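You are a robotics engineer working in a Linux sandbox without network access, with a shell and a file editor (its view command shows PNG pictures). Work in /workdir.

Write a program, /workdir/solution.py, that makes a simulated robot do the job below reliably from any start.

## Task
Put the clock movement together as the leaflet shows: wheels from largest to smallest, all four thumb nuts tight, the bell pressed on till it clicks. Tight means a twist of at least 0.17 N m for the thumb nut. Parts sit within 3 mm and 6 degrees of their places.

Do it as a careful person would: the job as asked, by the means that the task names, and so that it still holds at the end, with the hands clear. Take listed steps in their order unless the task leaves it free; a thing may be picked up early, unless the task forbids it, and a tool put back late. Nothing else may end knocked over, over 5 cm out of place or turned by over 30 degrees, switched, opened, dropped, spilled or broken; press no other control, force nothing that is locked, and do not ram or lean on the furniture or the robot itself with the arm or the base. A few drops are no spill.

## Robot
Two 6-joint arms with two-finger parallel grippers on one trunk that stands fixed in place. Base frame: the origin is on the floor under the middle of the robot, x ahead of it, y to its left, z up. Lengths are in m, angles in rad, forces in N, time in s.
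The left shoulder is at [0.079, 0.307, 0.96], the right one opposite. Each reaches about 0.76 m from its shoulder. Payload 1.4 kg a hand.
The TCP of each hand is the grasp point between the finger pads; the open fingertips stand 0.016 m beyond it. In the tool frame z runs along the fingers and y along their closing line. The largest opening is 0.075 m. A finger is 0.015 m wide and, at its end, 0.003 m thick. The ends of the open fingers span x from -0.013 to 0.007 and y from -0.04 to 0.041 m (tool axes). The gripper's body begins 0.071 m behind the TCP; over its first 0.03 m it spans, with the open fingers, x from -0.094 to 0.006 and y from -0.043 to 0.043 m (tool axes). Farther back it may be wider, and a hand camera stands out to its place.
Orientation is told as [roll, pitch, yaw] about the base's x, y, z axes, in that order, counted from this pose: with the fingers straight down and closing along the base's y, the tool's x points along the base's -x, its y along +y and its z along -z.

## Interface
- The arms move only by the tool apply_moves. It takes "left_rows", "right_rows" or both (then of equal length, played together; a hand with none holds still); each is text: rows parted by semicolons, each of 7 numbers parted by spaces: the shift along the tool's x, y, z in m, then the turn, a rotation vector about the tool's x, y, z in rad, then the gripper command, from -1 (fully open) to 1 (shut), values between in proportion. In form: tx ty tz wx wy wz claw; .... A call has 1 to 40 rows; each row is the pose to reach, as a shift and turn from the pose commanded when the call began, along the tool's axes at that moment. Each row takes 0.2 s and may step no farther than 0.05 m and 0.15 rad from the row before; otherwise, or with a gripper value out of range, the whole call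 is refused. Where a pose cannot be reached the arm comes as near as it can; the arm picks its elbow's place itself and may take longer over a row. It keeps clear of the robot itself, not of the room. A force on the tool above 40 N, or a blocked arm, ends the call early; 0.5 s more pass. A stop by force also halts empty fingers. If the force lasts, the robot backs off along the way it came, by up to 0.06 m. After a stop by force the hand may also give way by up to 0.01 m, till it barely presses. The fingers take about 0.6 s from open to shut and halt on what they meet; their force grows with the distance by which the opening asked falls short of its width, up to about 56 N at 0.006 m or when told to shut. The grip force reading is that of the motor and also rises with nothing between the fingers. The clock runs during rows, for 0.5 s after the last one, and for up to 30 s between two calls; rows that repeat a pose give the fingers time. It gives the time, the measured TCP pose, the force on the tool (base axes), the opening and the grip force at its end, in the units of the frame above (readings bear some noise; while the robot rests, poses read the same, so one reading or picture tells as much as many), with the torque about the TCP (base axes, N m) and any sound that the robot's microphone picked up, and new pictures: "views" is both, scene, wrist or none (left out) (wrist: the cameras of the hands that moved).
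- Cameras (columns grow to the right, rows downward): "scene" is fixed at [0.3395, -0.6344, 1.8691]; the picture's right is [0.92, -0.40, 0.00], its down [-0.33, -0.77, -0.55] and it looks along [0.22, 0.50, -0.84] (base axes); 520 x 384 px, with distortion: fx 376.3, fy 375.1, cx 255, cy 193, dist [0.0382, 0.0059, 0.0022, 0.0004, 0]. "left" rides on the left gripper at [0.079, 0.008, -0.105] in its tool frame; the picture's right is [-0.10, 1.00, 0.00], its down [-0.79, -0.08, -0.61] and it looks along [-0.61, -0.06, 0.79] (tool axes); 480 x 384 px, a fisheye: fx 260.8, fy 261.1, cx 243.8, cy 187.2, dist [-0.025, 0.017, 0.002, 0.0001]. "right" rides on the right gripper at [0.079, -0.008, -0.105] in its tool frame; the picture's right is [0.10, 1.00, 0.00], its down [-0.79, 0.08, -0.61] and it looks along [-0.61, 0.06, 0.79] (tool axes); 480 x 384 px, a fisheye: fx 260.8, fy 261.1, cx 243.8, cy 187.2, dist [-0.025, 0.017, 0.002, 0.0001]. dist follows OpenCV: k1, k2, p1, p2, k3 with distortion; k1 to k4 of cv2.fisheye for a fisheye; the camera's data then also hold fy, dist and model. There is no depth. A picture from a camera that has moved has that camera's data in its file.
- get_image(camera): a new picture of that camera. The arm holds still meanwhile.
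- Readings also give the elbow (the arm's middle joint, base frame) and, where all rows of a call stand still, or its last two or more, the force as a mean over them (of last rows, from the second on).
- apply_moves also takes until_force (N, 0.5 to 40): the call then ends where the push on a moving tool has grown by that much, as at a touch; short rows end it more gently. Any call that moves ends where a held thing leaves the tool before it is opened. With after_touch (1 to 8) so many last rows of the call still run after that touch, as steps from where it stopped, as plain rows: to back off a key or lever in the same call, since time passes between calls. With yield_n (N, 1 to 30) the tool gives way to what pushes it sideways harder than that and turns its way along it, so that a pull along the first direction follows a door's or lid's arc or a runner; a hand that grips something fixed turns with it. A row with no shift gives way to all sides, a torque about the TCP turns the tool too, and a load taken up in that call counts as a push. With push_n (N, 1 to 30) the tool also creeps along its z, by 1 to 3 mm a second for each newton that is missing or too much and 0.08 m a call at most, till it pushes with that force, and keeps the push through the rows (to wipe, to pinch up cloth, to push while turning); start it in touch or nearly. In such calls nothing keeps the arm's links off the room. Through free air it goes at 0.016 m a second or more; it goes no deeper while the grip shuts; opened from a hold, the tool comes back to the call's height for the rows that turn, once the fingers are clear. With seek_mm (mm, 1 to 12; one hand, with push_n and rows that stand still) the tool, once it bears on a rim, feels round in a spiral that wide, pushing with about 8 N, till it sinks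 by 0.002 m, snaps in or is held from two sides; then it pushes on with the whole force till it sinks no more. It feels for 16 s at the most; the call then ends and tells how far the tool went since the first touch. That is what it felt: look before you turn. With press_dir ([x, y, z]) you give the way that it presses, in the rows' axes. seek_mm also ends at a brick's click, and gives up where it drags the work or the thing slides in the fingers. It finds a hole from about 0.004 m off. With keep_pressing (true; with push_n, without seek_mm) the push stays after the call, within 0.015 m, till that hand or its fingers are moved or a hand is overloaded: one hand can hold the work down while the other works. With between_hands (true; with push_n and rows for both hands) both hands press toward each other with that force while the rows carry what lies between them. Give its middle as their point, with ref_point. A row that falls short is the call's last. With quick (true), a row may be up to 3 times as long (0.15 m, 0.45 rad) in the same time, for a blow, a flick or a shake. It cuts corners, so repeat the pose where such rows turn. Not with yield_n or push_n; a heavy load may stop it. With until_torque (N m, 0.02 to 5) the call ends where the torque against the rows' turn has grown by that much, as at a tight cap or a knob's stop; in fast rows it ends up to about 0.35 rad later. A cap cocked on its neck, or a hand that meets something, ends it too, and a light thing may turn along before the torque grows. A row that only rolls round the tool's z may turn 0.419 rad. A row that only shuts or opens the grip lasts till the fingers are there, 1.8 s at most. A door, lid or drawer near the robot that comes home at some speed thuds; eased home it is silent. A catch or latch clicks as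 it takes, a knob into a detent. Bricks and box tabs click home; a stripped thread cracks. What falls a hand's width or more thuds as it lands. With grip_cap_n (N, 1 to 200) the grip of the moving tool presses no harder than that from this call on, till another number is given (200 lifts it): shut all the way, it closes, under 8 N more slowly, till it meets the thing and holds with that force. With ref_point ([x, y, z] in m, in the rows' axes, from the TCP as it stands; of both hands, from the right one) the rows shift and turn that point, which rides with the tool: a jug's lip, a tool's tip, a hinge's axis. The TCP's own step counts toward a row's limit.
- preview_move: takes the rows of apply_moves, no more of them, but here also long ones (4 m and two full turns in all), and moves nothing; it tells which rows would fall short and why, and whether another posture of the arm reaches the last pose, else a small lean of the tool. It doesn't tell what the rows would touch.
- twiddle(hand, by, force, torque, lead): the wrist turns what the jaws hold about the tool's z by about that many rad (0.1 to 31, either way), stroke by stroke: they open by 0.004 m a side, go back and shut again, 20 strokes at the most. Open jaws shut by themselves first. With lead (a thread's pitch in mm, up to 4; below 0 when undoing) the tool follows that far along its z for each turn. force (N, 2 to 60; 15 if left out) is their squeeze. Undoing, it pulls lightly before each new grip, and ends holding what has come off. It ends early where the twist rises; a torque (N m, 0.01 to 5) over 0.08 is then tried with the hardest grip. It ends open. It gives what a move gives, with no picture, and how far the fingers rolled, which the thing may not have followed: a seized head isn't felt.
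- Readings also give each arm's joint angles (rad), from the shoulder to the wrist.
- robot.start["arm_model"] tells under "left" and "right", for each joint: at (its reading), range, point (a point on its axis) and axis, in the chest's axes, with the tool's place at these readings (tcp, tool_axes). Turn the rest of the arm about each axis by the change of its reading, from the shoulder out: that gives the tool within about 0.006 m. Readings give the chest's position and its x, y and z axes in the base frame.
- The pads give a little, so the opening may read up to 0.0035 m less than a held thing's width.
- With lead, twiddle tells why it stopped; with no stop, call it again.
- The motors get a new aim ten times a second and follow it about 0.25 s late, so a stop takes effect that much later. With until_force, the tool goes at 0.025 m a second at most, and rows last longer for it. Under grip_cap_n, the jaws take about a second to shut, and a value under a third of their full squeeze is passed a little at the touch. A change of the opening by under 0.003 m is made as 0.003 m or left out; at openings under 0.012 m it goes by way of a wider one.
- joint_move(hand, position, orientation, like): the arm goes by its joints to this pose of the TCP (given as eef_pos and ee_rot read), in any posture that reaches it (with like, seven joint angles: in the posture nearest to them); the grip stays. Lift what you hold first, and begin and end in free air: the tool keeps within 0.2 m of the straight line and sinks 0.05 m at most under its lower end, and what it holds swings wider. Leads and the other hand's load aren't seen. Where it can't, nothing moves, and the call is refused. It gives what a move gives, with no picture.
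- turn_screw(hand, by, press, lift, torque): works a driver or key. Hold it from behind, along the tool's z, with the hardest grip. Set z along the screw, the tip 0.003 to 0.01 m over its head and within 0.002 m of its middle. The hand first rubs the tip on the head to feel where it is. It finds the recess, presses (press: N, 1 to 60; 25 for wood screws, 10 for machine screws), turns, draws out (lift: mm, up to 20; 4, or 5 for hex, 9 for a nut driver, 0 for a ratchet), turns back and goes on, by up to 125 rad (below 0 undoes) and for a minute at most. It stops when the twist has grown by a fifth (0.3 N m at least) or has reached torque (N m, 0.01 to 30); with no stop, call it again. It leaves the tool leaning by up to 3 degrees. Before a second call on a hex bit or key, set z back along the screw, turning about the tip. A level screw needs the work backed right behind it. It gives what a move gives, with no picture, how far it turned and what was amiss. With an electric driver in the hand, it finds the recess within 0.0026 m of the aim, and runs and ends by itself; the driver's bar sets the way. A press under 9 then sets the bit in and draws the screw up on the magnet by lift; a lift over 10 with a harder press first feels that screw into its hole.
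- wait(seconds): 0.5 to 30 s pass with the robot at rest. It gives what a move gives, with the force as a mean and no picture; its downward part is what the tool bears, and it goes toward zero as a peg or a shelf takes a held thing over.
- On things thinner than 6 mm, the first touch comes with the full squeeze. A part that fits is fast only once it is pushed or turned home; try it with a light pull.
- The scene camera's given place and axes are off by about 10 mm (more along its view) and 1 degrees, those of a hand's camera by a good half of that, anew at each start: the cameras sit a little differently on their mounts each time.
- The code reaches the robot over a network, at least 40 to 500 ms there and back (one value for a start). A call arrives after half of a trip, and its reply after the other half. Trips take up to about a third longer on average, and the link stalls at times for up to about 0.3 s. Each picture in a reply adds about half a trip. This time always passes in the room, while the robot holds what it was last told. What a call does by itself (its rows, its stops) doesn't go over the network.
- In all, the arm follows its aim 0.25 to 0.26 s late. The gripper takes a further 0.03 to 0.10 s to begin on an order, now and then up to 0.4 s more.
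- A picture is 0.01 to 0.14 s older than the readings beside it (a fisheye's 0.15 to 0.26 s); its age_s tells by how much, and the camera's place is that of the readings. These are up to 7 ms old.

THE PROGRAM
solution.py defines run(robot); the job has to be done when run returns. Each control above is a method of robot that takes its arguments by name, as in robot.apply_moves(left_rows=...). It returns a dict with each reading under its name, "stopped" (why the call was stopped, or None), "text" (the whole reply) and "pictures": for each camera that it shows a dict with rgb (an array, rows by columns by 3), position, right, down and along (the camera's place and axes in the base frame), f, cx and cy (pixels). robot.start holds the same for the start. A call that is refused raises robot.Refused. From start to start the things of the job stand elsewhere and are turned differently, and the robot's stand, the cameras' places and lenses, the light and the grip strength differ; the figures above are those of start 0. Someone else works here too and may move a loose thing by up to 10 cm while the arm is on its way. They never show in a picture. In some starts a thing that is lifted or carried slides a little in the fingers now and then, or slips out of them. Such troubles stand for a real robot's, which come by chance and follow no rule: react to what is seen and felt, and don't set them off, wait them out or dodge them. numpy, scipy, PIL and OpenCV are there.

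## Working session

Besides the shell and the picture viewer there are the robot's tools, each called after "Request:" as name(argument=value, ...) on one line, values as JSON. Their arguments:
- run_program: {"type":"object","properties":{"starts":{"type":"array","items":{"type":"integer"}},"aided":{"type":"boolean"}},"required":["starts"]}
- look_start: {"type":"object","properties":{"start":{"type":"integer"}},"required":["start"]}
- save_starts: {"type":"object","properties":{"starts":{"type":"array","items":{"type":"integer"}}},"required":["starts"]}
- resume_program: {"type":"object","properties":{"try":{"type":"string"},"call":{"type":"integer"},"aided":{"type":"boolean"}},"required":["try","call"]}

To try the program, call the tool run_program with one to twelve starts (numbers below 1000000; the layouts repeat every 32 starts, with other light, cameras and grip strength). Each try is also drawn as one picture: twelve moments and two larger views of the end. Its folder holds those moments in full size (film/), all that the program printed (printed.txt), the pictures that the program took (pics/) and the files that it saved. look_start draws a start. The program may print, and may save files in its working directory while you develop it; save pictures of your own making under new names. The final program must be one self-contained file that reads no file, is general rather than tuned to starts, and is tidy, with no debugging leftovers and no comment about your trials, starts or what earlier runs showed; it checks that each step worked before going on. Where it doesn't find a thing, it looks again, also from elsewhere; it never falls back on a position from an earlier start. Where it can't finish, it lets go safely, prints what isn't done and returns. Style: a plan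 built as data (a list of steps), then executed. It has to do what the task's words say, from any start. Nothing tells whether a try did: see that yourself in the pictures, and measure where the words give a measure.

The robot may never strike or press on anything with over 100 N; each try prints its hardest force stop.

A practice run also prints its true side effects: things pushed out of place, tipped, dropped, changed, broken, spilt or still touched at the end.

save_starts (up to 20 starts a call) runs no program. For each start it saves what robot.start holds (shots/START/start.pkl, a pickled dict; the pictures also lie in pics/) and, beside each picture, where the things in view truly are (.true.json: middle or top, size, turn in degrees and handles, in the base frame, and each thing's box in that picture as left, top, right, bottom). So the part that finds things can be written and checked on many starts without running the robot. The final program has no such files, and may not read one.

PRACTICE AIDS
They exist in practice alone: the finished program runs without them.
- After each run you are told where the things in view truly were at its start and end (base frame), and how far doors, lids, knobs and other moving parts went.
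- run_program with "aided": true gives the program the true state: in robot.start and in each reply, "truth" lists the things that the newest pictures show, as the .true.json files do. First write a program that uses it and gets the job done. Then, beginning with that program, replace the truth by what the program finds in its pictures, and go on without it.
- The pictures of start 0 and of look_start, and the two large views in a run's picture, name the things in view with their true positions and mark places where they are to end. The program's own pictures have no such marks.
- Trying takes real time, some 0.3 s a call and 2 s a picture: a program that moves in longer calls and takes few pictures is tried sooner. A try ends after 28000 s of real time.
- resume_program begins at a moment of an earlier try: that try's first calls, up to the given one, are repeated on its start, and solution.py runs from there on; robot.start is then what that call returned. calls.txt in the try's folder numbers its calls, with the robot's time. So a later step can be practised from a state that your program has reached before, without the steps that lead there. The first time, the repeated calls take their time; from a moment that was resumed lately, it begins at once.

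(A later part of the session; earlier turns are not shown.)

```bash
cd /workdir; cat src/10_math.py src/20_shapes.py
```

```text
"""Puts the clock movement together.

The hand cameras fit outline models of the parts to their pictures. One Kalman filter holds the places of the parts
together with the errors of the arms' joint readings, so every move is aimed at what was last seen.
"""
import math
from copy import copy
from dataclasses import dataclass, field
from functools import lru_cache
from itertools import groupby, takewhile

import cv2
import numpy as np
from scipy.spatial.transform import Rotation

MM = 0.001
DEG = math.pi / 180
BENCH = 0.76
UP = np.array([0.0, 0.0, 1.0])


class Trouble(Exception):
    """A step did not work."""


# ---------------------------------------------------------------- poses (4 x 4 matrices)

def spin(vector):
    return cv2.Rodrigues(np.asarray(vector, float))[0]


def pose(place=(0, 0, 0), axes=None):
    out = np.eye(4)
    out[:3, 3] = place
    if axes is not None:
        out[:3, :3] = axes
    return out


def upright(x, y, z, yaw=0.0):
    return pose((x, y, z), spin(UP * yaw))


def inverse(a):
    return pose(-a[:3, :3].T @ a[:3, 3], a[:3, :3].T)


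def nudged(a, step):
    """The pose after a shift and a turn along its own axes."""
    return a @ pose(step[:3], spin(step[3:]))


def step_between(a, b):
    turn = a[:3, :3].T @ b[:3, :3]
    sine = np.array([turn[2, 1] - turn[1, 2], turn[0, 2] - turn[2, 0], turn[1, 0] - turn[0, 1]]) / 2
    small = np.trace(turn) > 2.9999
    return np.r_[a[:3, :3].T @ (b[:3, 3] - a[:3, 3]), sine if small else Rotation.from_matrix(turn).as_rotvec()]


def shifted(a, by):
    return pose(a[:3, 3] + by, a[:3, :3])


def carried(a, points):
    return points @ a[:3, :3].T + a[:3, 3]


def yaw_of(a):
    return math.atan2(a[1, 0], a[0, 0])


def wrapped(angle, period=2 * math.pi):
    return (angle + period / 2) % period - period / 2


def unit(vectors):
    return vectors / (np.linalg.norm(vectors, axis=-1, keepdims=True) + 1e-12)


def spread(flat, height, lean, yaw):
    """Standard deviations of a pose, given in mm and degrees."""
    return np.array([flat * MM, flat * MM, height * MM, lean * DEG, lean * DEG, yaw * DEG])


# ---------------------------------------------------------------- the arms' kinematics

DOWN = np.diag([-1.0, 1.0, -1.0])
SHOULDER = {'left': np.array([0.06, 0.3, 0.96]), 'right': np.array([0.06, -0.3, 0.96])}
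JOINT_AXES = np.array([[0, 0, 1], [0, 1, 0], [0, 1, 0], [0, 1, 0], [1, 0, 0], [0, 0, 1]], float)
LINKS = np.array([[0.02, 0, 0], [0, 0, 0.264], [-0.06, 0, 0.245], [0, 0, 0.074], [0, 0, 0], [0.044, 0, 0.1663]])
JOINT_LOW = np.array([-2.58, -1.536, 0.035, -1.536, -1.536, -2.059])
JOINT_HIGH = np.array([2.58, 2.059, 3.054, 1.536, 1.536, 2.059])


def tool_pose(side, joints):
    place, axes = SHOULDER[side], np.eye(3)
    for angle, axis, link in zip(joints, JOINT_AXES, LINKS):
        axes = axes @ spin(axis * angle)
        place = place + axes @ link
    return pose(place, axes)


def joints_for(side, tool):
    """The joint angles for a tool pose, and the length by which the arm could stretch farther."""
    axes = tool[:3, :3]
    wrist = tool[:3, 3] - axes @ LINKS[5] - SHOULDER[side]
    swing = math.atan2(wrist[1], wrist[0])
    local = spin(-UP * swing) @ axes
    pitch = math.atan2(local[0, 2], local[2, 2]) % (2 * math.pi)
    out = math.hypot(wrist[0], wrist[1]) - LINKS[0, 0] - LINKS[3, 2] * math.sin(pitch)
    rise = wrist[2] - LINKS[3, 2] * math.cos(pitch)
    upper, fore, span = LINKS[1, 2], math.hypot(LINKS[2, 0], LINKS[2, 2]), math.hypot(out, rise)
    bend = math.acos(min(1, max(-1, (span ** 2 - upper ** 2 - fore ** 2) / (2 * upper * fore))))
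    shoulder = math.atan2(out, rise) - math.atan2(fore * math.sin(bend), upper + fore * math.cos(bend))
    elbow = bend + math.atan2(-LINKS[2, 0], LINKS[2, 2])
    joints = [swing, shoulder, elbow, pitch - shoulder - elbow, -math.asin(min(1, max(-1, local[1, 2]))),
              math.atan2(local[1, 0], local[1, 1])]
    return np.array(joints), upper + fore - span


def hand_pose(place, heading, tilt):
    """The tool at a place, its fingers closing level and leaning from straight down toward the heading."""
    return pose(place, spin(UP * heading) @ spin((0, -tilt, 0)) @ DOWN)


# ---------------------------------------------------------------- shapes of the things (mm, from the middle of the foot)

# How the inside of an edge differs from its outside, as weights on the logarithms of red, green and blue.
DARK, SOOT, GREY, BLUE, BRASS, MIRROR, GREEN, COPPER, PALE, STEEL, ANY = range(11)
TONES = np.array([[-.5, -.4, -.1], [-.9, 0, .25], [-.8, 0, .9], [0, -1, 1], [.2, .7, -.8], [.35, 1.15, -2],
                  [-1, .7, .1], [1.4, -1.2, -.3], [-.2, .4, .3], [-.5, 0, .9]], np.float32)


@dataclass
class Edge:
    points: np.ndarray
    along: np.ndarray
    inward: np.ndarray
    tone: int
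    weight: float = 1.0
    bulge: float = 0.0
    facing: int = 0
    drop: float = 0.0
    slack: float = 0.3


@dataclass
class Solid:
    """An upright cylinder (depth None) or box."""
    radius: float
    low: float
    high: float
    at: tuple = (0, 0)
    depth: float = None

    def beside(self, points):
        x, y = points[..., 0] / MM - self.at[0], points[..., 1] / MM - self.at[1]
        return (np.hypot(x, y) - self.radius if self.depth is None else np.maximum(abs(x) - self.radius, abs(y) - self.depth)) * MM

    def distance(self, points):
        """How far the points lie beside it or above it; what is under it can't be reached from above."""
        return np.maximum(self.beside(points), points[..., 2] - self.high * MM)

    def hides(self, eye, points):
        start, way = points / MM - [*self.at, 0], (eye - points) / MM + 1e-9
        ends = [((self.low - start[:, 2]) / way[:, 2], (self.high - start[:, 2]) / way[:, 2])]
        if self.depth is None:
            a, b = (way[:, :2] ** 2).sum(1), (way[:, :2] * start[:, :2]).sum(1)
            root = np.sqrt(np.maximum(0, b * b - a * ((start[:, :2] ** 2).sum(1) - self.radius ** 2)))
            ends.append(((-b - root) / a, (-b + root) / a))
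        else:
            ends += [((-half - start[:, k]) / way[:, k], (half - start[:, k]) / way[:, k])
                     for k, half in enumerate((self.radius, self.depth))]
        enter, leave = np.min(ends, 1).max(0).clip(0), np.max(ends, 1).min(0).clip(None, 1)
        return (leave - enter) * np.linalg.norm(way, axis=1) > 1.0


class Drawers:
    """All that lies behind the plane x = 0, and in front of it: the top board's rim, upright ridges that cover the
    columns of knobs, and the fan beside the chest."""
    PITCH, KNOB_RADIUS, KNOB_LENGTH, RIM, RIM_LEVEL = 178, 16, 27, 17, 230
    FAN_X, FAN_Y, FAN_Z = -165, -490, 130

    def distance(self, points):
        x, y, z = np.moveaxis(points / MM, -1, 0)
        knobs = np.maximum(abs(wrapped(y, self.PITCH)) - self.KNOB_RADIUS, -x - self.KNOB_LENGTH)
        fan = np.max([self.FAN_X - x, y - self.FAN_Y, self.FAN_Z - z], 0)
        return np.min([-x - self.RIM * (z > self.RIM_LEVEL), knobs, fan], 0) * MM

    def intrusion(self, points):
        """How far the points have to be drawn back to pass along the front."""
        return (points[:, 0] - np.where(points[:, 1] < (self.FAN_Y + 15) * MM, self.FAN_X, -self.KNOB_LENGTH) * MM).max()

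    @staticmethod
    def hides(_, points):
        return np.zeros(len(points), bool)


def ring(radius, z, tone, at=(0, 0), weight=1.0, hollow=False, facing=0):
    """A level circle; with facing 1 only the half toward the eye counts, with -1 only the other."""
    count = int(np.clip(radius * 2.4, 8, 40))
    angles = np.arange(count) * 2 * math.pi / count
    out = np.c_[np.cos(angles), np.sin(angles), np.zeros(count)]
    return [Edge(out * radius + [*at, z], np.cross(UP, out) * 2 * math.pi * radius / count, out if hollow else -out, tone, weight,
                 facing=facing)]


def line(a, b, inward, tone, weight=1.0, bulge=0.0, pitch=6):
    a, b = np.array(a, float), np.array(b, float)
    count = max(1, round(np.linalg.norm(b - a) / pitch))
    points = a + (b - a) * ((np.arange(count) + 0.5) / count)[:, None]
    return [Edge(points, np.tile((b - a) / count, (count, 1)), np.tile(inward, (count, 1)), tone, weight, bulge)]


def oblong(half_x, half_y, z, tone, at=(0, 0), hollow=False, drop=0.0, slack=0.3):
    """A level rectangle; where its side face shows, the outline lies lower by the drop."""
    corners = np.array([[1, 1, 0], [-1, 1, 0], [-1, -1, 0], [1, -1, 0]]) * [half_x, half_y, 0] + [*at, z]
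    sides = []
    for a, b in zip(corners, np.roll(corners, -1, 0)):
        way = unit(b - a)
        sides += line(a + 2 * way, b - 2 * way, np.cross(UP, way) * (-1 if hollow else 1), tone)
    return [Edge(*(np.vstack([getattr(side, name) for side in sides]) for name in ('points', 'along', 'inward')), tone, drop=drop, slack=slack)]


def rod(radius, low, high, tone, at=(0, 0), weight=1.0):
    """The two outlines of an upright cylinder; where they lie depends on the view."""
    left, right = (line((*at, low), (*at, high), np.array([side, 0, 0]), tone, pitch=4.5)[0] for side in (1, -1))
    return [Edge(*(np.vstack([getattr(left, name), getattr(right, name)]) for name in ('points', 'along', 'inward')),
                 tone, weight, radius)]


def ball(radius, z, tone, at=(0, 0), weight=1.0):
    """The outline of a ball: a circle that faces the eye."""
    edge = ring(radius, z, tone)[0]
    return [Edge(np.tile([*at, z], (len(edge.points), 1)), edge.along, edge.inward, tone, weight, -radius)]


def band(radius, low, high, ends):
    """The bright top of a lying steel drum, whose sides and faces mirror the bench. Some of its ends count."""
    count = round(radius * 0.7)
    angles = np.linspace(-0.85, 0.85, count)
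    out = np.c_[-np.cos(angles), np.sin(angles), np.zeros(count)]
    edges = [Edge(out * radius + UP * z, np.cross(UP, out) * 1.7 * radius / count, np.tile(UP * way, (count, 1)), STEEL, slack=0.5)
             for z, way in ((low, 1), (high, -1))[:ends]]
    for side in (1, -1):
        corner = radius * np.array([-0.6, 0.8 * side, 0])
        edges += line(corner + UP * low, corner + UP * high, np.array([-0.8, -0.6 * side, 0]), STEEL, pitch=2.3)
        edges[-1].slack = 1.2
    return edges


class Shape:
    """A fit counts if the share of the edges is in view, within the range, and if it reaches the score it needs."""

    def __init__(self, edges, solids, round_=True, needs=0.47, share=0.25, range_=None):
        self.edges, self.solids, self.round, self.needs, self.share = edges, solids, round_, needs, share
        self.small, self.range = round_, range_ or (0.36 if round_ else 0.45)
        self.points, self.along = (np.vstack([getattr(edge, name) for edge in edges]) * MM for name in ('points', 'along'))
        self.inward = np.vstack([edge.inward for edge in edges]).astype(float)
        self.group = np.concatenate([[k] * len(edge.points) for k, edge in enumerate(edges)])
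        self.tone, self.weight, self.bulge, self.facing, self.drop = (
            np.array([getattr(edge, name) for edge in edges])[self.group] for name in ('tone', 'weight', 'bulge', 'facing', 'drop'))

    def seen_from(self, eye):
        """Points on the edges, the ways along and inward from them, and which of them are hidden by the thing itself."""
        along, inward = self.along.copy(), self.inward.copy()
        view = unit(eye - self.points)
        side = unit(np.cross(UP, view))
        over = np.cross(view, side)
        curved, balls = self.bulge != 0, self.bulge < 0
        inward[curved] = (side * inward[:, :1] + over * inward[:, 1:2])[curved]
        along[balls] = (side * along[:, :1] + over * along[:, 1:2])[balls]
        away = (inward * view).sum(1)
        points = self.points - (inward * abs(self.bulge)[:, None] + UP * (self.drop * (away < 0))[:, None]) * MM
        return points, along, inward, self.hides(eye, points) | (self.facing * away > 0)

    def hides(self, eye, points):
        return np.any([solid.hides(eye, points) for solid in self.solids] + [np.zeros(len(points), bool)], 0)

    def distance(self, points):
        return np.min([solid.distance(points) for solid in self.solids], 0)

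    def score(self, normals, agrees, weight):
        return (agrees @ weight) / (weight.sum() + 2)


@dataclass
class Turned:
    """A round part as it shows from any side: drums (radius, low, high), by the first of which it is taken when it lies,
    the tilts (degrees) at which it can come to rest, its bore at each end, and its outline when it lies, if that is not just the drums'."""
    drums: list
    rests: tuple
    tone: int = STEEL
    bores: tuple = (2.0, 2.0)
    outline: list = None

    def shape(self, tilt):
        edges = [edge for radius, low, high in self.drums
                 for edge in rod(radius, low, high, ANY) + ring(radius - 0.3, low, ANY) + ring(radius - 0.3, high, ANY)]
        ends = min(drum[1] for drum in self.drums), max(drum[2] for drum in self.drums)
        edges += [edge for z, bore in zip(ends, self.bores) for edge in ring(bore, z, DARK, weight=2)]
        return Shape(self.outline if self.outline and math.sin(tilt) > 0.1 else edges,
                     [Solid(radius - 0.9, low + 0.2, high - 0.2) for radius, low, high in self.drums])


class Fallen(Shape):
    """A round part tilted toward x. Its frame lies on the ground, under the spot at which it is taken."""

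    def __init__(self, turned, tilt):
        self.standing, self.tilt = turned.shape(tilt), tilt
        super().__init__(self.standing.edges, [], False, 0.4, 0.16, 0.4)
        middle, self.width = np.mean(turned.drums[0][1:]), 2 * turned.drums[0][0] * MM
        self.spot = max((middle - z) * math.cos(tilt) + radius * abs(math.sin(tilt))
                        for radius, *ends in turned.drums for z in ends) * MM
        self.lie = pose(UP * self.spot, spin((0, tilt, 0))) @ pose(-UP * middle * MM)
        self.small, self.points = True, carried(self.lie, self.points)
        self.solids = [Solid(np.hypot(*self.points[:, :2].T).max() / MM, 0, self.points[:, 2].max() / MM)]

    def seen_from(self, eye):
        points, along, inward, hidden = self.standing.seen_from(carried(inverse(self.lie), eye))
        return carried(self.lie, points), along @ self.lie[:3, :3].T, inward @ self.lie[:3, :3].T, hidden

    def hides(self, eye, points):
        return self.standing.hides(carried(inverse(self.lie), eye), carried(inverse(self.lie), points))

    def score(self, normals, agrees, weight):
        """Counts the edges of the direction that agrees least, since any straight line fits a disc seen from its rim."""
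        found, wanted = ((normals.T * part) @ normals for part in (agrees * weight, weight))
        return np.linalg.eigvals(np.linalg.solve(wanted + np.eye(2), found)).real.min()


PLATE_TOP, PIN_TOP, STUD_TOP = 31, 65, 87
WHEEL_HEIGHT, HUB_RADIUS, PILLAR_HEIGHT, NUT_HEIGHT, NUT_RADIUS = 40, 7.1, 42, 14, 12.6
FRONT_SHEET, POST_TOP, POST_RADIUS, POST_PIN_TOP, BELL_HEIGHT = 3, 23, 6.5, 33, 28
FRONT_SEAT, FRONT_TOP, THREAD_START, BELL_SEAT = 73, 76, 82, 85
BAIZE, REST_HEIGHT = 8, 10
STUDS = [(60, 39.4), (-60, 39.4), (-60, -39.4), (60, -39.4)]
PINS = [(-35.9, -2), (-4.35, 10.6), (18.25, -9.7), (39.05, 6.5)]
WHEEL_PEGS = [(-28.1, 30.4), (-105.2, 30.4), (44.8, 30.4), (107.9, 30.4)]
PILLAR_PEGS = [(-85.1, -37.6), (-29.1, -37.6), (26.9, -37.6), (82.9, -37.6)]


def wheel(radius, z, tone, edges=(), solids=()):
    top = ring(HUB_RADIUS, WHEEL_HEIGHT, GREY) + ring(1.6, WHEEL_HEIGHT, DARK, weight=3)
    return Shape(top + ring(radius, z, tone) + list(edges),
                 [Solid(HUB_RADIUS - 1.2, 0, WHEEL_HEIGHT - 0.2), Solid(radius - 1, z - 3, z - 0.3), *solids])


def label(y, z):
    """A drawer's label, on the plane x = 0."""
    edge, stand = oblong(10, 15, 0, PALE)[0], np.array([[0, 0, 1], [0, 1, 0], [1, 0, 0]])
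    return Edge(edge.points @ stand + [0, y, z], edge.along @ stand, edge.inward @ stand, PALE)


def sheet(z):
    """The outlines of the front plate and of its two windows. The glint on their bevels shifts them in a picture."""
    windows = [edge for x in (-32.3, 32.3) for edge in oblong(24.7, 28.2, z - 0.5, MIRROR, (x, 0), True, 2.2, 0.8)]
    return oblong(72.5, 51.4, z - 0.5, MIRROR, drop=2.2, slack=0.8) + windows


def stacked(shape, x, y, z):
    return [Solid(part.radius, part.low + z, part.high + z, (part.at[0] + x, part.at[1] + y), part.depth) for part in shape.solids]


FOOT = ring(6.4, 1.6, DARK, facing=1)
BACK_PLATE = Shape(
    oblong(72.3, 51.5, PLATE_TOP, BRASS)
    + [edge for at in STUDS for edge in rod(3.2, 75, 84, GREY, at, 1.5) + ring(3.05, 74.2, GREY, at, 0.7, facing=1)
       + ring(2.6, 87.3, GREY, at, 0.7, facing=-1) + rod(2.5, PLATE_TOP + 2, 72, ANY, at, 0.2)]
    + [edge for at in PINS for edge in ball(2.05, 65.1, GREY, at, 1.2) + rod(1.5, PLATE_TOP + 2, 58, DARK, at, 0.3)],
    [Solid(82, 0, 24, depth=60), Solid(71.8, 0, PLATE_TOP - 0.3, depth=51)]
    + [Solid(2.2, 0, STUD_TOP, at) for at in STUDS] + [Solid(1.2, 0, PIN_TOP - 2, at) for at in PINS], False)
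FRONT_PLATE = Shape(
    sheet(FRONT_SHEET) + [edge for at in STUDS for edge in ring(2.9, FRONT_SHEET, DARK, at)]
    + rod(POST_RADIUS, FRONT_SHEET + 2, POST_TOP - 1, ANY, weight=0.4) + ball(2.5, 31.9, GREY),
    [Solid(71.5, 0, FRONT_SHEET - 0.3, (0, y), 11) for y in (-39.7, 39.7)]
    + [Solid(6.5, 0, FRONT_SHEET - 0.3, (x, 0), 28) for x in (-65, 0, 65)]
    + [Solid(POST_RADIUS - 0.5, 0, POST_TOP), Solid(1.8, 0, POST_PIN_TOP - 3)], False)
TRAY = Shape(oblong(123.1, 54.7, BAIZE, GREEN), [Solid(130, 0, BAIZE - 0.3, depth=62)], False, 0.6)
REST = Shape([edge for x in (-35, 35) for edge in oblong(5, 56, REST_HEIGHT, PALE, (x, 0), drop=REST_HEIGHT)],
             [Solid(4.5, 0, REST_HEIGHT - 0.3, (x, 0), 56) for x in (-35, 35)] + [Solid(30, 0, 5, depth=6)], False)
CHEST = Shape([label(y, z) for y in np.arange(-2, 3) * Drawers.PITCH for z in (95, 209)], [Drawers()], False,
              share=0.12, range_=1.0)
WHEELS = [wheel(25.4, 4.6, BRASS, ring(21.7, 17.2, BRASS), [Solid(21.2, 0, 16.9)]),
          wheel(23, 20.1, BRASS, ring(15.6, 20.1, BRASS, hollow=True)),
          wheel(18.3, 23.1, BRASS, ring(12, 23.1, BRASS, hollow=True) + FOOT),
          wheel(13.2, 27.4, ANY, ring(13.2, 27.4, GREY, weight=0.3) + ring(8.7, 27.4, ANY, hollow=True, weight=0.5) + FOOT)]
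PILLAR = Shape(ring(7.8, 42.3, BLUE, facing=-1) + ring(3.25, 41, DARK) + ring(7.6, 0.5, DARK, facing=1)
               + rod(5.7, 10, 14, DARK) + rod(6.6, 19, 23, DARK) + rod(5.7, 28, 32, DARK),
               [Solid(5.3, 0, 40.5), Solid(7.2, 0, 3), Solid(7.2, 38, 40.5)])
NUT = Shape(ring(11.85, NUT_HEIGHT, GREY, facing=-1) + ring(11.85, 12.3, GREY, weight=0.7, facing=1)
            + ring(2.6, NUT_HEIGHT, DARK, weight=2.5), [Solid(NUT_RADIUS - 0.5, 0, NUT_HEIGHT - 0.2)], needs=0.42, range_=0.42)
BELL = Shape(ring(21.8, 0.7, COPPER) + ring(7.5, 25.4, ANY, weight=0.5), [Solid(21, 1, 4), Solid(17, 0, 10), Solid(6, 0, BELL_HEIGHT - 3.5)],
             range_=0.42)
MOVEMENT = Shape(
    oblong(72.3, 51.5, PLATE_TOP, BRASS) + sheet(FRONT_TOP) + ball(2.5, FRONT_SEAT + 31.9, GREY)
    + [edge for at in PINS for edge in ring(HUB_RADIUS, PLATE_TOP + WHEEL_HEIGHT - 0.3, GREY, at)]
    + [edge for at in STUDS for edge in rod(3.2, 78, 85, GREY, at, 1.5) + ring(2.6, 87.3, GREY, at, 0.7, facing=-1)
       + rod(5.7, 41, 45, BLUE, at) + rod(6.6, 50, 54, BLUE, at) + ring(7.6, 31.5, BLUE, at, facing=1)],
    BACK_PLATE.solids + stacked(FRONT_PLATE, 0, 0, FRONT_SEAT) + [Solid(5.2, PLATE_TOP, FRONT_SEAT, at) for at in STUDS]
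    + [solid for shape, at in zip(WHEELS, PINS) for solid in stacked(shape, *at, PLATE_TOP)], False, 0.42)
TURNED = {WHEELS[0]: Turned([(25.2, 1.6, 4.6), (21.7, 4.6, 17.2), (HUB_RADIUS, 17.2, WHEEL_HEIGHT)], (120,), BRASS),
          WHEELS[1]: Turned([(22.6, 17.1, 20.1), (6.4, 0, 17.1), (HUB_RADIUS, 20.1, WHEEL_HEIGHT)], (46, 128)),
          WHEELS[2]: Turned([(18, 20.1, 23.1), (6.4, 0, 20.1), (HUB_RADIUS, 23.1, WHEEL_HEIGHT)], (61, 123)),
          WHEELS[3]: Turned([(13.2, 24.4, 27.4), (6.4, 0, 24.4), (HUB_RADIUS, 27.4, WHEEL_HEIGHT)], (74, 116)),
          PILLAR: Turned([(6.1, 6, 36), (7.8, 0, 3), (7.8, 39, PILLAR_HEIGHT)], (90, 76), BLUE, (3.2, 3.2),
                         ring(3.2, 0, DARK, weight=2) + ring(3.2, PILLAR_HEIGHT, DARK, weight=2)
                         + ring(7.5, 0.3, ANY) + ring(7.5, 41.7, ANY) + rod(7.7, 0, 3, BLUE) + rod(5.8, 5, 17, BLUE)
                         + rod(6.6, 18, 24, BLUE) + rod(5.8, 25, 37, BLUE) + rod(7.7, 39, PILLAR_HEIGHT, BLUE)),
          NUT: Turned([(12.3, 4.5, NUT_HEIGHT), (6.5, 0, 4.5)], (90, 180), STEEL, (3.9, 2.6), band(12.3, 4.7, 13.8, 2) + band(6.5, 0.2, 4, 1)),
          BELL: Turned([(21.6, 0.3, 6), (7, 15, 27)], (125, 180), COPPER, ())}


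def bar(half_x, half_y, high, at, low=0):
    corners = np.array([[1, 1], [-1, 1], [-1, -1], [1, -1]]) * [half_x + 3, half_y + 3] + at
    rim = np.vstack([np.linspace(a, b, 8) for a, b in zip(corners, np.roll(corners, 1, 0))])
    return np.array([(*point, z) for point in rim for z in (low, high)]) * MM


# Bars and pins, whose edges are easily taken for those of a fallen part.
BARS = {REST: [bar(5, 56, REST_HEIGHT, (x, 0)) for x in (-35, 35)] + [bar(30, 6, REST_HEIGHT, (0, 0))],
        BACK_PLATE: [bar(0, 0, high, at, PLATE_TOP) for high, group in ((STUD_TOP, STUDS), (PIN_TOP, PINS)) for at in group],
        FRONT_PLATE: [bar(0, 0, FRONT_SHEET, at) for at in STUDS] + [bar(3, 3, POST_PIN_TOP, (0, 0))],
        MOVEMENT: [bar(half, half, high, at, PLATE_TOP) for half, high in ((3, FRONT_SEAT - 8), (0, STUD_TOP)) for at in STUDS]
        + [bar(3, 3, FRONT_SEAT, at, FRONT_SEAT - 3) for at in PINS] + [bar(0, 0, FRONT_SEAT + POST_PIN_TOP, (0, 0), FRONT_TOP)],
        TRAY: [bar(130, 3, BAIZE, (0, y)) for y in (-58.5, 58.5)] + [bar(3, 62, BAIZE, (x, 0)) for x in (-127, 127)]}

# A finger's outline in the tool frame, y counted from its pad: the back edge, the end, then the outer edge.
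FINGER = np.array([[-62.5, 3, -50], [-9.1, -0.2, 12.4], [5.3, 0.15, 16], [5.4, 2.85, 16], [6.2, 7.5, -12.1], [6.3, 23.4, -50]])
FINGER_PARTS = [np.vstack([FINGER[1:5], [[-30, 1, -12], [6.2, 0, -12]]]),
                np.vstack([FINGER[[0, 4, 5]], [[-30, 1, -12], [6.2, 0, -12], [6.3, 2, -62], [6.3, 24, -62]]])]


@lru_cache
def hand_points(opening):
    """Points on the fingers, on the gripper's body and round the camera, in the tool frame."""
    finger = []
    for z in (16, 12, 8, 4, 0, -5, -10, -16, -23, -31, -40, -50, -60):
        rear, thick = np.interp(z, (-60, 12.4, 16), (-71, -9.1, 3)), np.interp(z, (-60, -50, -12, 16), (24, 23.4, 7.5, 2.9))
        for part in np.linspace(0, 1, 3 + int((6 - rear) / 5)):
            finger += [(6 + (rear - 6) * part, y, z) for y in (0, thick + (3 - thick) * part)]
    finger = np.array(finger) + [0, opening / MM / 2, 0]
    body = [(x, y, z) for z, count in ((-71, 11), (-115, 5)) for x in np.linspace(-94, 6, count) for y in np.linspace(-43, 43, count)]
    camera = [(x, y, z) for y in np.linspace(-30, 30, 8)
              for x, z in [(x, -89) for x in np.linspace(57, 101, 6)] + [(101, z) for z in (-101, -114, -127)]]
    return np.vstack([finger, finger * [1, -1, 1], body, camera]) * MM


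def fingers(opening):
    edges = []
    for side in (1, -1):
        corners = (FINGER + [0, opening / MM / 2, 0]) * [1, side, 1]
        parts = [(0.25, 0.95, (1, side, -1)), (0.1, 0.9, (0, side, -1)), (0.1, 0.9, (-1, 0, -1)),
                 (0.05, 0.95, (0, -side, 0)), (0.05, 0.75, (0, -side, 0))]
        for a, b, (first, last, inward) in zip(corners, corners[1:], parts):
            edges += line(a + (b - a) * first, a + (b - a) * last, unit(np.array(inward, float)), SOOT, pitch=4)
    return Shape(edges, [], False)
```

```bash
cd /workdir; cat src/30_vision.py src/40_belief.py
```

```text
# ---------------------------------------------------------------- fitting shapes to pictures

@dataclass
class Fit:
    """Where a shape lies in a camera's frame, and what its edges alone tell about a further step from there."""
    pose: np.ndarray
    information: np.ndarray
    pull: np.ndarray
    score: float
    shown: float
    detail: dict = field(default_factory=dict)
    good: bool = False


class Picture:
    EDGE = 0.03

    def __init__(self, data):
        self.focal, self.centre = np.array([data['f'], data['fy']]), np.array([data['cx'], data['cy']])
        self.bend = np.array(data['dist'])
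        self.rgb = np.asarray(data['rgb'], np.float32)
        self.size = np.array(self.rgb.shape[1::-1])
        soft = cv2.GaussianBlur(self.rgb, (0, 0), 0.6) + 0.2 * np.median(self.rgb[10:160].mean(2)) + 3
        self.colours = np.log(soft).astype(np.float32)
        burnt_out = cv2.inRange(self.rgb, (245, 240, 195), (255, 255, 255)) // 255
        self.blind = cv2.erode(burnt_out, np.ones((5, 5), np.uint8))
        self.slopes = {}

    def pixels(self, points):
        radius = np.hypot(points[..., 0], points[..., 1]) + 1e-12
        angle = np.arctan2(radius, points[..., 2])
        scale = angle * np.polyval([*self.bend[::-1], 1], angle * angle) / radius
        return points[..., :2] * scale[..., None] * self.focal + self.centre

    def cover(self, points):
        """Marks the hull of these points as hidden."""
        hull = cv2.convexHull(self.pixels(points).clip(-2000, 2000).round().astype(np.int32))
        cv2.fillConvexPoly(self.blind, hull, 1)
        cv2.polylines(self.blind, [hull], True, 1, 4)

    def shows(self, pixels):
        inside = ((pixels > 3) & (pixels < self.size - 4)).all(-1)
        at = (pixels * inside[..., None]).round().astype(int)
        return inside & (self.blind[at[..., 1], at[..., 0]] == 0)

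    def slope(self, blur):
        """The gradient of the colours, by rows, columns, direction and colour."""
        if blur not in self.slopes:
            soft = cv2.GaussianBlur(self.colours, (0, 0), blur)
            self.slopes[blur] = np.stack([cv2.Sobel(soft, cv2.CV_32F, *order) for order in ((1, 0), (0, 1))], 2) * (blur + 1) / 16
        return self.slopes[blur]

    @staticmethod
    def toned(rise, tones):
        signed = (rise * TONES[np.minimum(tones, ANY - 1)]).sum(-1)
        return np.where(tones == ANY, np.linalg.norm(rise, axis=-1) * 0.5, signed)

    def trace(self, shape, at, screens):
        """The shape's edges in the picture: where they are, how they run and how a step of the shape moves them."""
        eye = inverse(at)[:3, 3]
        points, along, inward, hidden = shape.seen_from(eye)
        seen = carried(at, points)
        for other, place in screens:
            local = inverse(place)
            hidden |= other.hides(local[:3, 3], carried(local, seen))
        pixels = self.pixels(seen)
        moves = np.stack([(self.pixels(seen + 1e-5 * axis) - pixels) / 1e-5 for axis in at[:3, :3].T], -1)
        along = np.einsum('nij,nj->ni', moves, along)
        normal = unit(along[:, ::-1] * [1, -1])
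        normal *= np.sign(np.einsum('ni,nij,nj->n', normal, moves, inward))[:, None]
        moves = np.concatenate([moves, np.cross(points[:, None], moves)], -1)
        weight = shape.weight * (~hidden & self.shows(pixels)) * np.minimum(1, np.linalg.norm(along, axis=1) / 2 + 0.3)
        return pixels, along, normal, moves, weight

    def edges_near(self, pixels, along, normal, tones, reach):
        """For each point the way along its normal to the best edge of its tone, and that edge's strength."""
        ways = np.arange(-reach - 1.5, reach + 1.6, 0.5)
        grid = (pixels[:, None, None] + np.linspace(-0.4, 0.4, 5)[:, None, None] * along[:, None, None]
                + ways[:, None] * normal[:, None, None]).reshape(-1, len(ways), 2).astype(np.float32)
        values = cv2.remap(self.colours, grid, None, cv2.INTER_CUBIC, borderMode=cv2.BORDER_REPLICATE)
        values = values.reshape(len(pixels), 5, len(ways), -1).mean(1)
        rise, ways = self.toned(values[:, 4:] - values[:, :-4], tones[:, None]) / 2, ways[2:-2]
        before, here, after = rise[:, :-2], rise[:, 1:-1], rise[:, 2:]
        worth = np.where((here >= before) & (here > after), here, 0).clip(0) * np.exp(-(ways[1:-1] / reach) ** 2)
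        best = (np.arange(len(pixels)), worth.argmax(1))
        fine = (before[best] - after[best]) / np.minimum(before[best] - 2 * here[best] + after[best], -1e-6) / 4
        return ways[1:-1][best[1]] + fine.clip(-0.25, 0.25), np.where(worth[best] > 0, here[best], 0)

    def guesses(self, shape, at, covariance, screens):
        """The steps, among many that the covariance allows, after which the shape lies best on edges."""
        pixels, _, normal, moves, weight = self.trace(shape, at, screens)
        use = np.flatnonzero(weight > 0)
        if len(use) < 6:
            return [np.zeros(6)]
        use = use[::max(1, len(use) // 70)]
        root = np.linalg.cholesky(covariance)
        across = np.einsum('ni,nij->nj', normal[use], moves[use]) @ root
        _, sizes, axes = np.linalg.svd(across / math.sqrt(len(use)), full_matrices=False)
        if sizes[0] < 0.7:
            return [np.zeros(6)]
        blur = 1.0 if sizes[0] < 4 or shape.small else 2.0
        while True:
            ticks = [np.arange(-count, count + 1) * blur / size for size in sizes[:4] for count in [int(3 * size / blur)]]
            if np.prod([len(tick) for tick in ticks]) < 30000:
                break
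            blur += 0.5
        tries = np.stack(np.meshgrid(*ticks), -1).reshape(-1, 4)
        tries = tries[(tries ** 2).sum(1) < 11]
        steps = tries @ axes[:4] @ root.T
        where = (pixels[use] + np.einsum('nij,kj->kni', moves[use], steps)).round().astype(int).clip(0, self.size - 1)
        rise = np.einsum('knic,ni->knc', self.slope(blur)[where[..., 1], where[..., 0]], normal[use].astype(np.float32))
        strength = self.toned(rise, shape.tone[use]).clip(0) * (self.blind[where[..., 1], where[..., 0]] == 0)
        scores = (strength / (strength + 1.5 * self.EDGE)) @ weight[use] / weight[use].sum() - 0.004 * (tries ** 2).sum(1)
        found = []
        while len(found) < 4 and scores.max() > (0.75 * found[0][0] if found else -1):
            best = scores.argmax()
            found.append((scores[best], steps[best]))
            scores[np.linalg.norm((tries - tries[best]) * sizes[:4], axis=1) < 2.5 * blur] = -2
        return [step for _, step in found]

    def refine(self, shape, expected, covariance, step, screens, reaches):
        groups = np.eye(len(shape.edges))[shape.group]
        belief = np.diag(np.r_[np.zeros(6), [edge.slack ** -2 for edge in shape.edges]])
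        prior = np.linalg.inv(covariance)
        for reach in reaches:
            at = nudged(expected, step)
            pixels, along, normal, moves, weight = self.trace(shape, at, screens)
            way, strength = self.edges_near(pixels, along, normal, shape.tone, reach)
            sure = strength ** 2 / (strength ** 2 + self.EDGE ** 2)
            rows = np.hstack([np.einsum('ni,nij->nj', normal, moves), groups])
            miss = way
            for _ in range(3):
                trust = 2.5 * weight * sure / (1 + (miss / (reach / 3)) ** 2)
                information, pull = rows.T @ (rows * trust[:, None]) + belief, rows.T @ (trust * way)
                whole = information.copy()
                whole[:6, :6] += prior
                change = np.linalg.solve(whole, pull - np.r_[prior @ step, np.zeros(len(shape.edges))])
                miss = way - rows @ change
            step = step + change[:6]
        coupling = information[:6, 6:] @ np.linalg.inv(information[6:, 6:])
        agrees = sure * np.exp(-(miss / 1.0) ** 2)
        return Fit(at, information[:6, :6] - coupling @ information[6:, :6], pull[:6] - coupling @ pull[6:],
                   shape.score(normal, agrees, weight), weight.sum() / shape.weight.sum(),
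                   dict(pixels=pixels, normal=normal, moves=moves, weight=weight, way=way, trust=trust, agrees=agrees,
                        surprise=step @ prior @ step))

    def fit(self, shape, expected, covariance, screens=()):
        covariance = covariance + np.eye(6) * 1e-10
        reaches = (3, 2, 2) if shape.small else (6, 4, 3, 2, 2)
        fits = [self.refine(shape, expected, covariance, step, screens, reaches)
                for step in self.guesses(shape, expected, covariance, screens)]
        return max(fits, key=lambda fit: fit.score - 0.004 * fit.detail['surprise'])

    def level_edges(self, camera, grid, tone):
        """On a level grid of points: the way in which the tone rises, of length near 1 at an edge, and what is in view."""
        pixels = self.pixels(carried(inverse(camera), grid)).astype(np.float32)
        shown = self.shows(pixels).astype(np.float32)
        level = cv2.GaussianBlur(cv2.remap(self.colours, pixels, None, cv2.INTER_LINEAR) @ TONES[tone], (0, 0), 0.8)
        rise = np.dstack(np.gradient(level))
        return np.dstack([rise / (np.linalg.norm(rise, axis=2, keepdims=True) + self.EDGE), np.ones_like(shown)]) * shown[..., None]

    def signs(self, camera, grid, tone):
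        """On a grid of points: how much each stands out by this tone, how strongly edges of all directions crowd round it,
        and which of them are in view."""
        pixels = self.pixels(carried(inverse(camera), grid)).astype(np.float32)
        shown = self.shows(pixels) & (np.linalg.norm(grid - camera[:3, 3], axis=2) < 0.4)
        level = cv2.remap(cv2.GaussianBlur(self.colours, (0, 0), 0.8), pixels, None, cv2.INTER_LINEAR)
        rows, columns = np.gradient(level, axis=(0, 1))
        weight = cv2.erode(shown.astype(np.float32), None) / ((rows ** 2 + columns ** 2).sum(2) + (5 * self.EDGE) ** 2)
        a, b, c = (cv2.GaussianBlur(product.sum(2) * weight, (0, 0), 3.5) for product in (rows ** 2, rows * columns, columns ** 2))
        blob = cv2.morphologyEx(level @ TONES[tone], cv2.MORPH_TOPHAT, np.ones((17, 17))) * shown
        return np.array([cv2.GaussianBlur(blob, (0, 0), 3), a + c - np.hypot(a - c, 2 * b)]) * shown, shown

    def scan(self, camera, shape, middle, reach, count):
        """Upright poses round a middle at which the shape's level edges lie best on edges, each with its score."""
        pitch = (1.5 if shape.round else 3.5) * MM
        use = np.flatnonzero((shape.bulge == 0) & (shape.tone != ANY) & (shape.facing == 0))
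        border, size = int(np.linalg.norm(shape.points[use, :2], axis=1).max() / pitch) + 2, int(reach / pitch)
        ticks = np.arange(-size - border, size + border + 1) * pitch
        grid = np.dstack([*np.meshgrid(ticks, ticks, indexing='ij'), np.zeros((len(ticks),) * 2)]) + middle
        kinds = list(zip(shape.points[use, 2], shape.tone[use]))
        edges = {(z, tone): self.level_edges(camera, grid + UP * z, tone).astype(np.float32) for z, tone in set(kinds)}
        yaws, scores = [0.0] if shape.round else np.arange(0, math.pi, 3 * pitch / (border * pitch) / 2), []
        for yaw in yaws:
            cells, inward = (shape.points[use] @ spin(UP * yaw).T / pitch).round().astype(int) + border, shape.inward[use] @ spin(UP * yaw).T
            total = np.zeros((2 * size + 1, 2 * size + 1, 2), np.float32)
            for kind, (row, column, _), way, weight in zip(kinds, cells, inward, shape.weight[use]):
                total += cv2.transform(edges[kind][row:row + len(total), column:column + len(total)],
                                       weight * np.array([[way[0], way[1], 0], [0, 0, 1]]))
            scores.append(total[..., 0] / np.maximum(total[..., 1], 0.75 * shape.weight[use].sum()))
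        best, turn, found = np.max(scores, 0), np.argmax(scores, 0), []
        for _ in range(count):
            row, column = np.unravel_index(best.argmax(), best.shape)
            found.append((best[row, column], upright(*grid[row + border, column + border], yaws[turn[row, column]])))
            cv2.circle(best, (int(column), int(row)), 6, -1, -1)
        return found


# ---------------------------------------------------------------- what is known, and how well

class Unknown:
    """A pose, or six joint offsets, that the filter estimates."""

    def __init__(self, value, slot):
        self.value, self.slot = value, slot

    def moved(self, start, step):
        self.value = start + step if start.ndim == 1 else nudged(start, step)


class Filter:
    def __init__(self):
        self.unknowns, self.covariance = [], np.zeros((0, 0))

    def add(self, value, sigma):
        size = len(self.covariance)
        self.unknowns.append(Unknown(value, slice(size, size + 6)))
        self.covariance = np.pad(self.covariance, (0, 6))
        self.loosen(self.unknowns[-1], sigma)
        return self.unknowns[-1]

    def loosen(self, unknown, sigma):
        self.covariance[unknown.slot, unknown.slot] += np.diag(sigma ** 2) if sigma.ndim == 1 else sigma

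    def reset(self, unknown, value, sigma):
        unknown.value = value
        self.covariance[unknown.slot] = self.covariance[:, unknown.slot] = 0
        self.loosen(unknown, sigma)

    def state(self):
        return [unknown.value for unknown in self.unknowns], self.covariance.copy()

    def restore(self, state):
        self.covariance = state[1].copy()
        for unknown, value in zip(self.unknowns, state[0]):
            unknown.value = value

    def linearise(self, predict, unknowns):
        expected, slopes = predict(), np.zeros((6, len(self.covariance)))
        for unknown in unknowns:
            value = unknown.value
            for k, step in enumerate(np.eye(6) * 1e-5):
                unknown.moved(value, step)
                slopes[:, unknown.slot.start + k] = step_between(expected, predict()) / 1e-5
            unknown.value = value
        return expected, slopes

    def expect(self, predict, unknowns):
        expected, slopes = self.linearise(predict, unknowns)
        return expected, slopes @ self.covariance @ slopes.T

    def absorb(self, predict, unknowns, fit):
        starts, change = [unknown.value for unknown in self.unknowns], np.zeros(len(self.covariance))
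        for _ in range(3):
            expected, slopes = self.linearise(predict, unknowns)
            shared = self.covariance @ slopes.T
            gain = shared @ np.linalg.inv(np.eye(6) + fit.information @ slopes @ shared)
            before, change = change, gain @ (fit.pull + fit.information @ (step_between(expected, fit.pose) + slopes @ change))
            for unknown, start in zip(self.unknowns, starts):
                unknown.moved(start, change[unknown.slot])
            if abs(change - before).max() < 0.005:
                break
        self.covariance -= gain @ fit.information @ shared.T
        self.covariance = (self.covariance + self.covariance.T) / 2


class Thing:
    """A part; its place is counted from what bears it: another thing, an arm, or (None) the base frame.
    It is fast once it sits so deep on its stud or post that it can't leave it."""

    def __init__(self, belief, name, shape, pinch=0.0, width=0.0):
        """The fingertips take it at the height pinch, where it has that width."""
        self.belief, self.name, self.shape, self.standing = belief, name, shape, shape
        self.standing_pinch, self.standing_width = pinch * MM, width * MM
        self.local, self.bearer, self.found = belief.add(np.eye(4), np.zeros(6)), None, False
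        self.screwed, self.fast, self.dropped, self.pins = 0.0, False, False, {}

    def put(self, bearer, local, sigma):
        self.bearer, self.found = bearer, True
        self.belief.reset(self.local, local, sigma)

    def lose(self):
        self.put(None, upright(*self.place[:2], BENCH), np.zeros(6))
        self.shape, self.found, self.dropped = self.standing, False, True
        self.screwed, self.fast = 0.0, False

    @property
    def fallen(self):
        return isinstance(self.shape, Fallen)

    @property
    def pinch(self):
        return max(self.shape.spot, 7.5 * MM) if self.fallen else self.standing_pinch

    @property
    def width(self):
        return self.shape.width if self.fallen else self.standing_width

    def doubt(self, flat, height, lean, yaw):
        return spread(min(flat, 0.05) if self.fast else flat, height, lean, 0.01 if self.shape.round else yaw)

    @property
    def known(self):
        return self.found and (self.bearer.known if isinstance(self.bearer, Thing) else True)

    @property
    def pose(self):
        return self.bearer.pose @ self.local.value if self.bearer else self.local.value

    @property
    def place(self):
        return self.pose[:3, 3]

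    @property
    def unknowns(self):
        return [self.local] + (self.bearer.unknowns if self.bearer else [])


class Limb:
    """Where a tool and its camera truly are, given the joint readings."""
    PLAY = spread(0.9, 0.9, 0.25, 0.25)

    def __init__(self, belief, side, reply):
        self.belief, self.side = belief, side
        self.offsets = belief.add(np.zeros(6), np.array([0.7, 1.2, 1.4, 2.3, 1.8, 2.5]) * DEG)
        self.play = belief.add(np.eye(4), self.PLAY)
        self.read(reply)
        data = reply['pictures'][side]
        left, _, right = np.linalg.svd(np.array([data['right'], data['down'], data['along']]).T)
        self.mount = belief.add(inverse(tool_pose(side, self.joints)) @ pose(data['position'], left @ right), spread(4, 9, 0.5, 0.5))

    def read(self, reply):
        axes = Rotation.from_euler('xyz', reply[self.side + '_ee_rot']).as_matrix() @ DOWN
        self.joints = joints_for(self.side, pose(reply[self.side + '_eef_pos'], axes))[0]
        self.reply, self.opening = reply, reply[self.side + '_opening']

    @property
    def pose(self):
        return tool_pose(self.side, self.joints + self.offsets.value) @ self.play.value

    @property
    def unknowns(self):
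        return [self.offsets, self.play]

    @property
    def camera(self):
        return self.pose @ self.mount.value

    def fit_mount(self, data):
        """Finds the camera's place on the hand from the outline of the fingers."""
        question = (lambda: inverse(self.mount.value), [self.mount])
        fit = Picture(data).fit(fingers(self.opening), *self.belief.expect(*question))
        if fit.score > 0.55:
            self.belief.absorb(*question, fit)
        return fit.score > 0.55

    def picture(self, data):
        """A new picture, with the hand blanked out."""
        picture, to_camera = Picture(data), inverse(self.mount.value)
        for side in (1, -1):
            for part in FINGER_PARTS:
                picture.cover(carried(to_camera, (part * MM + [0, self.opening / 2, 0]) * [1, side, 1]))
        picture.blind[295:] = 1
        return picture

    def question(self, thing):
        """The thing's pose in this camera, and the unknowns on which it depends."""
        return lambda: inverse(self.camera) @ thing.pose, list(dict.fromkeys([self.mount, *self.unknowns, *thing.unknowns]))
```

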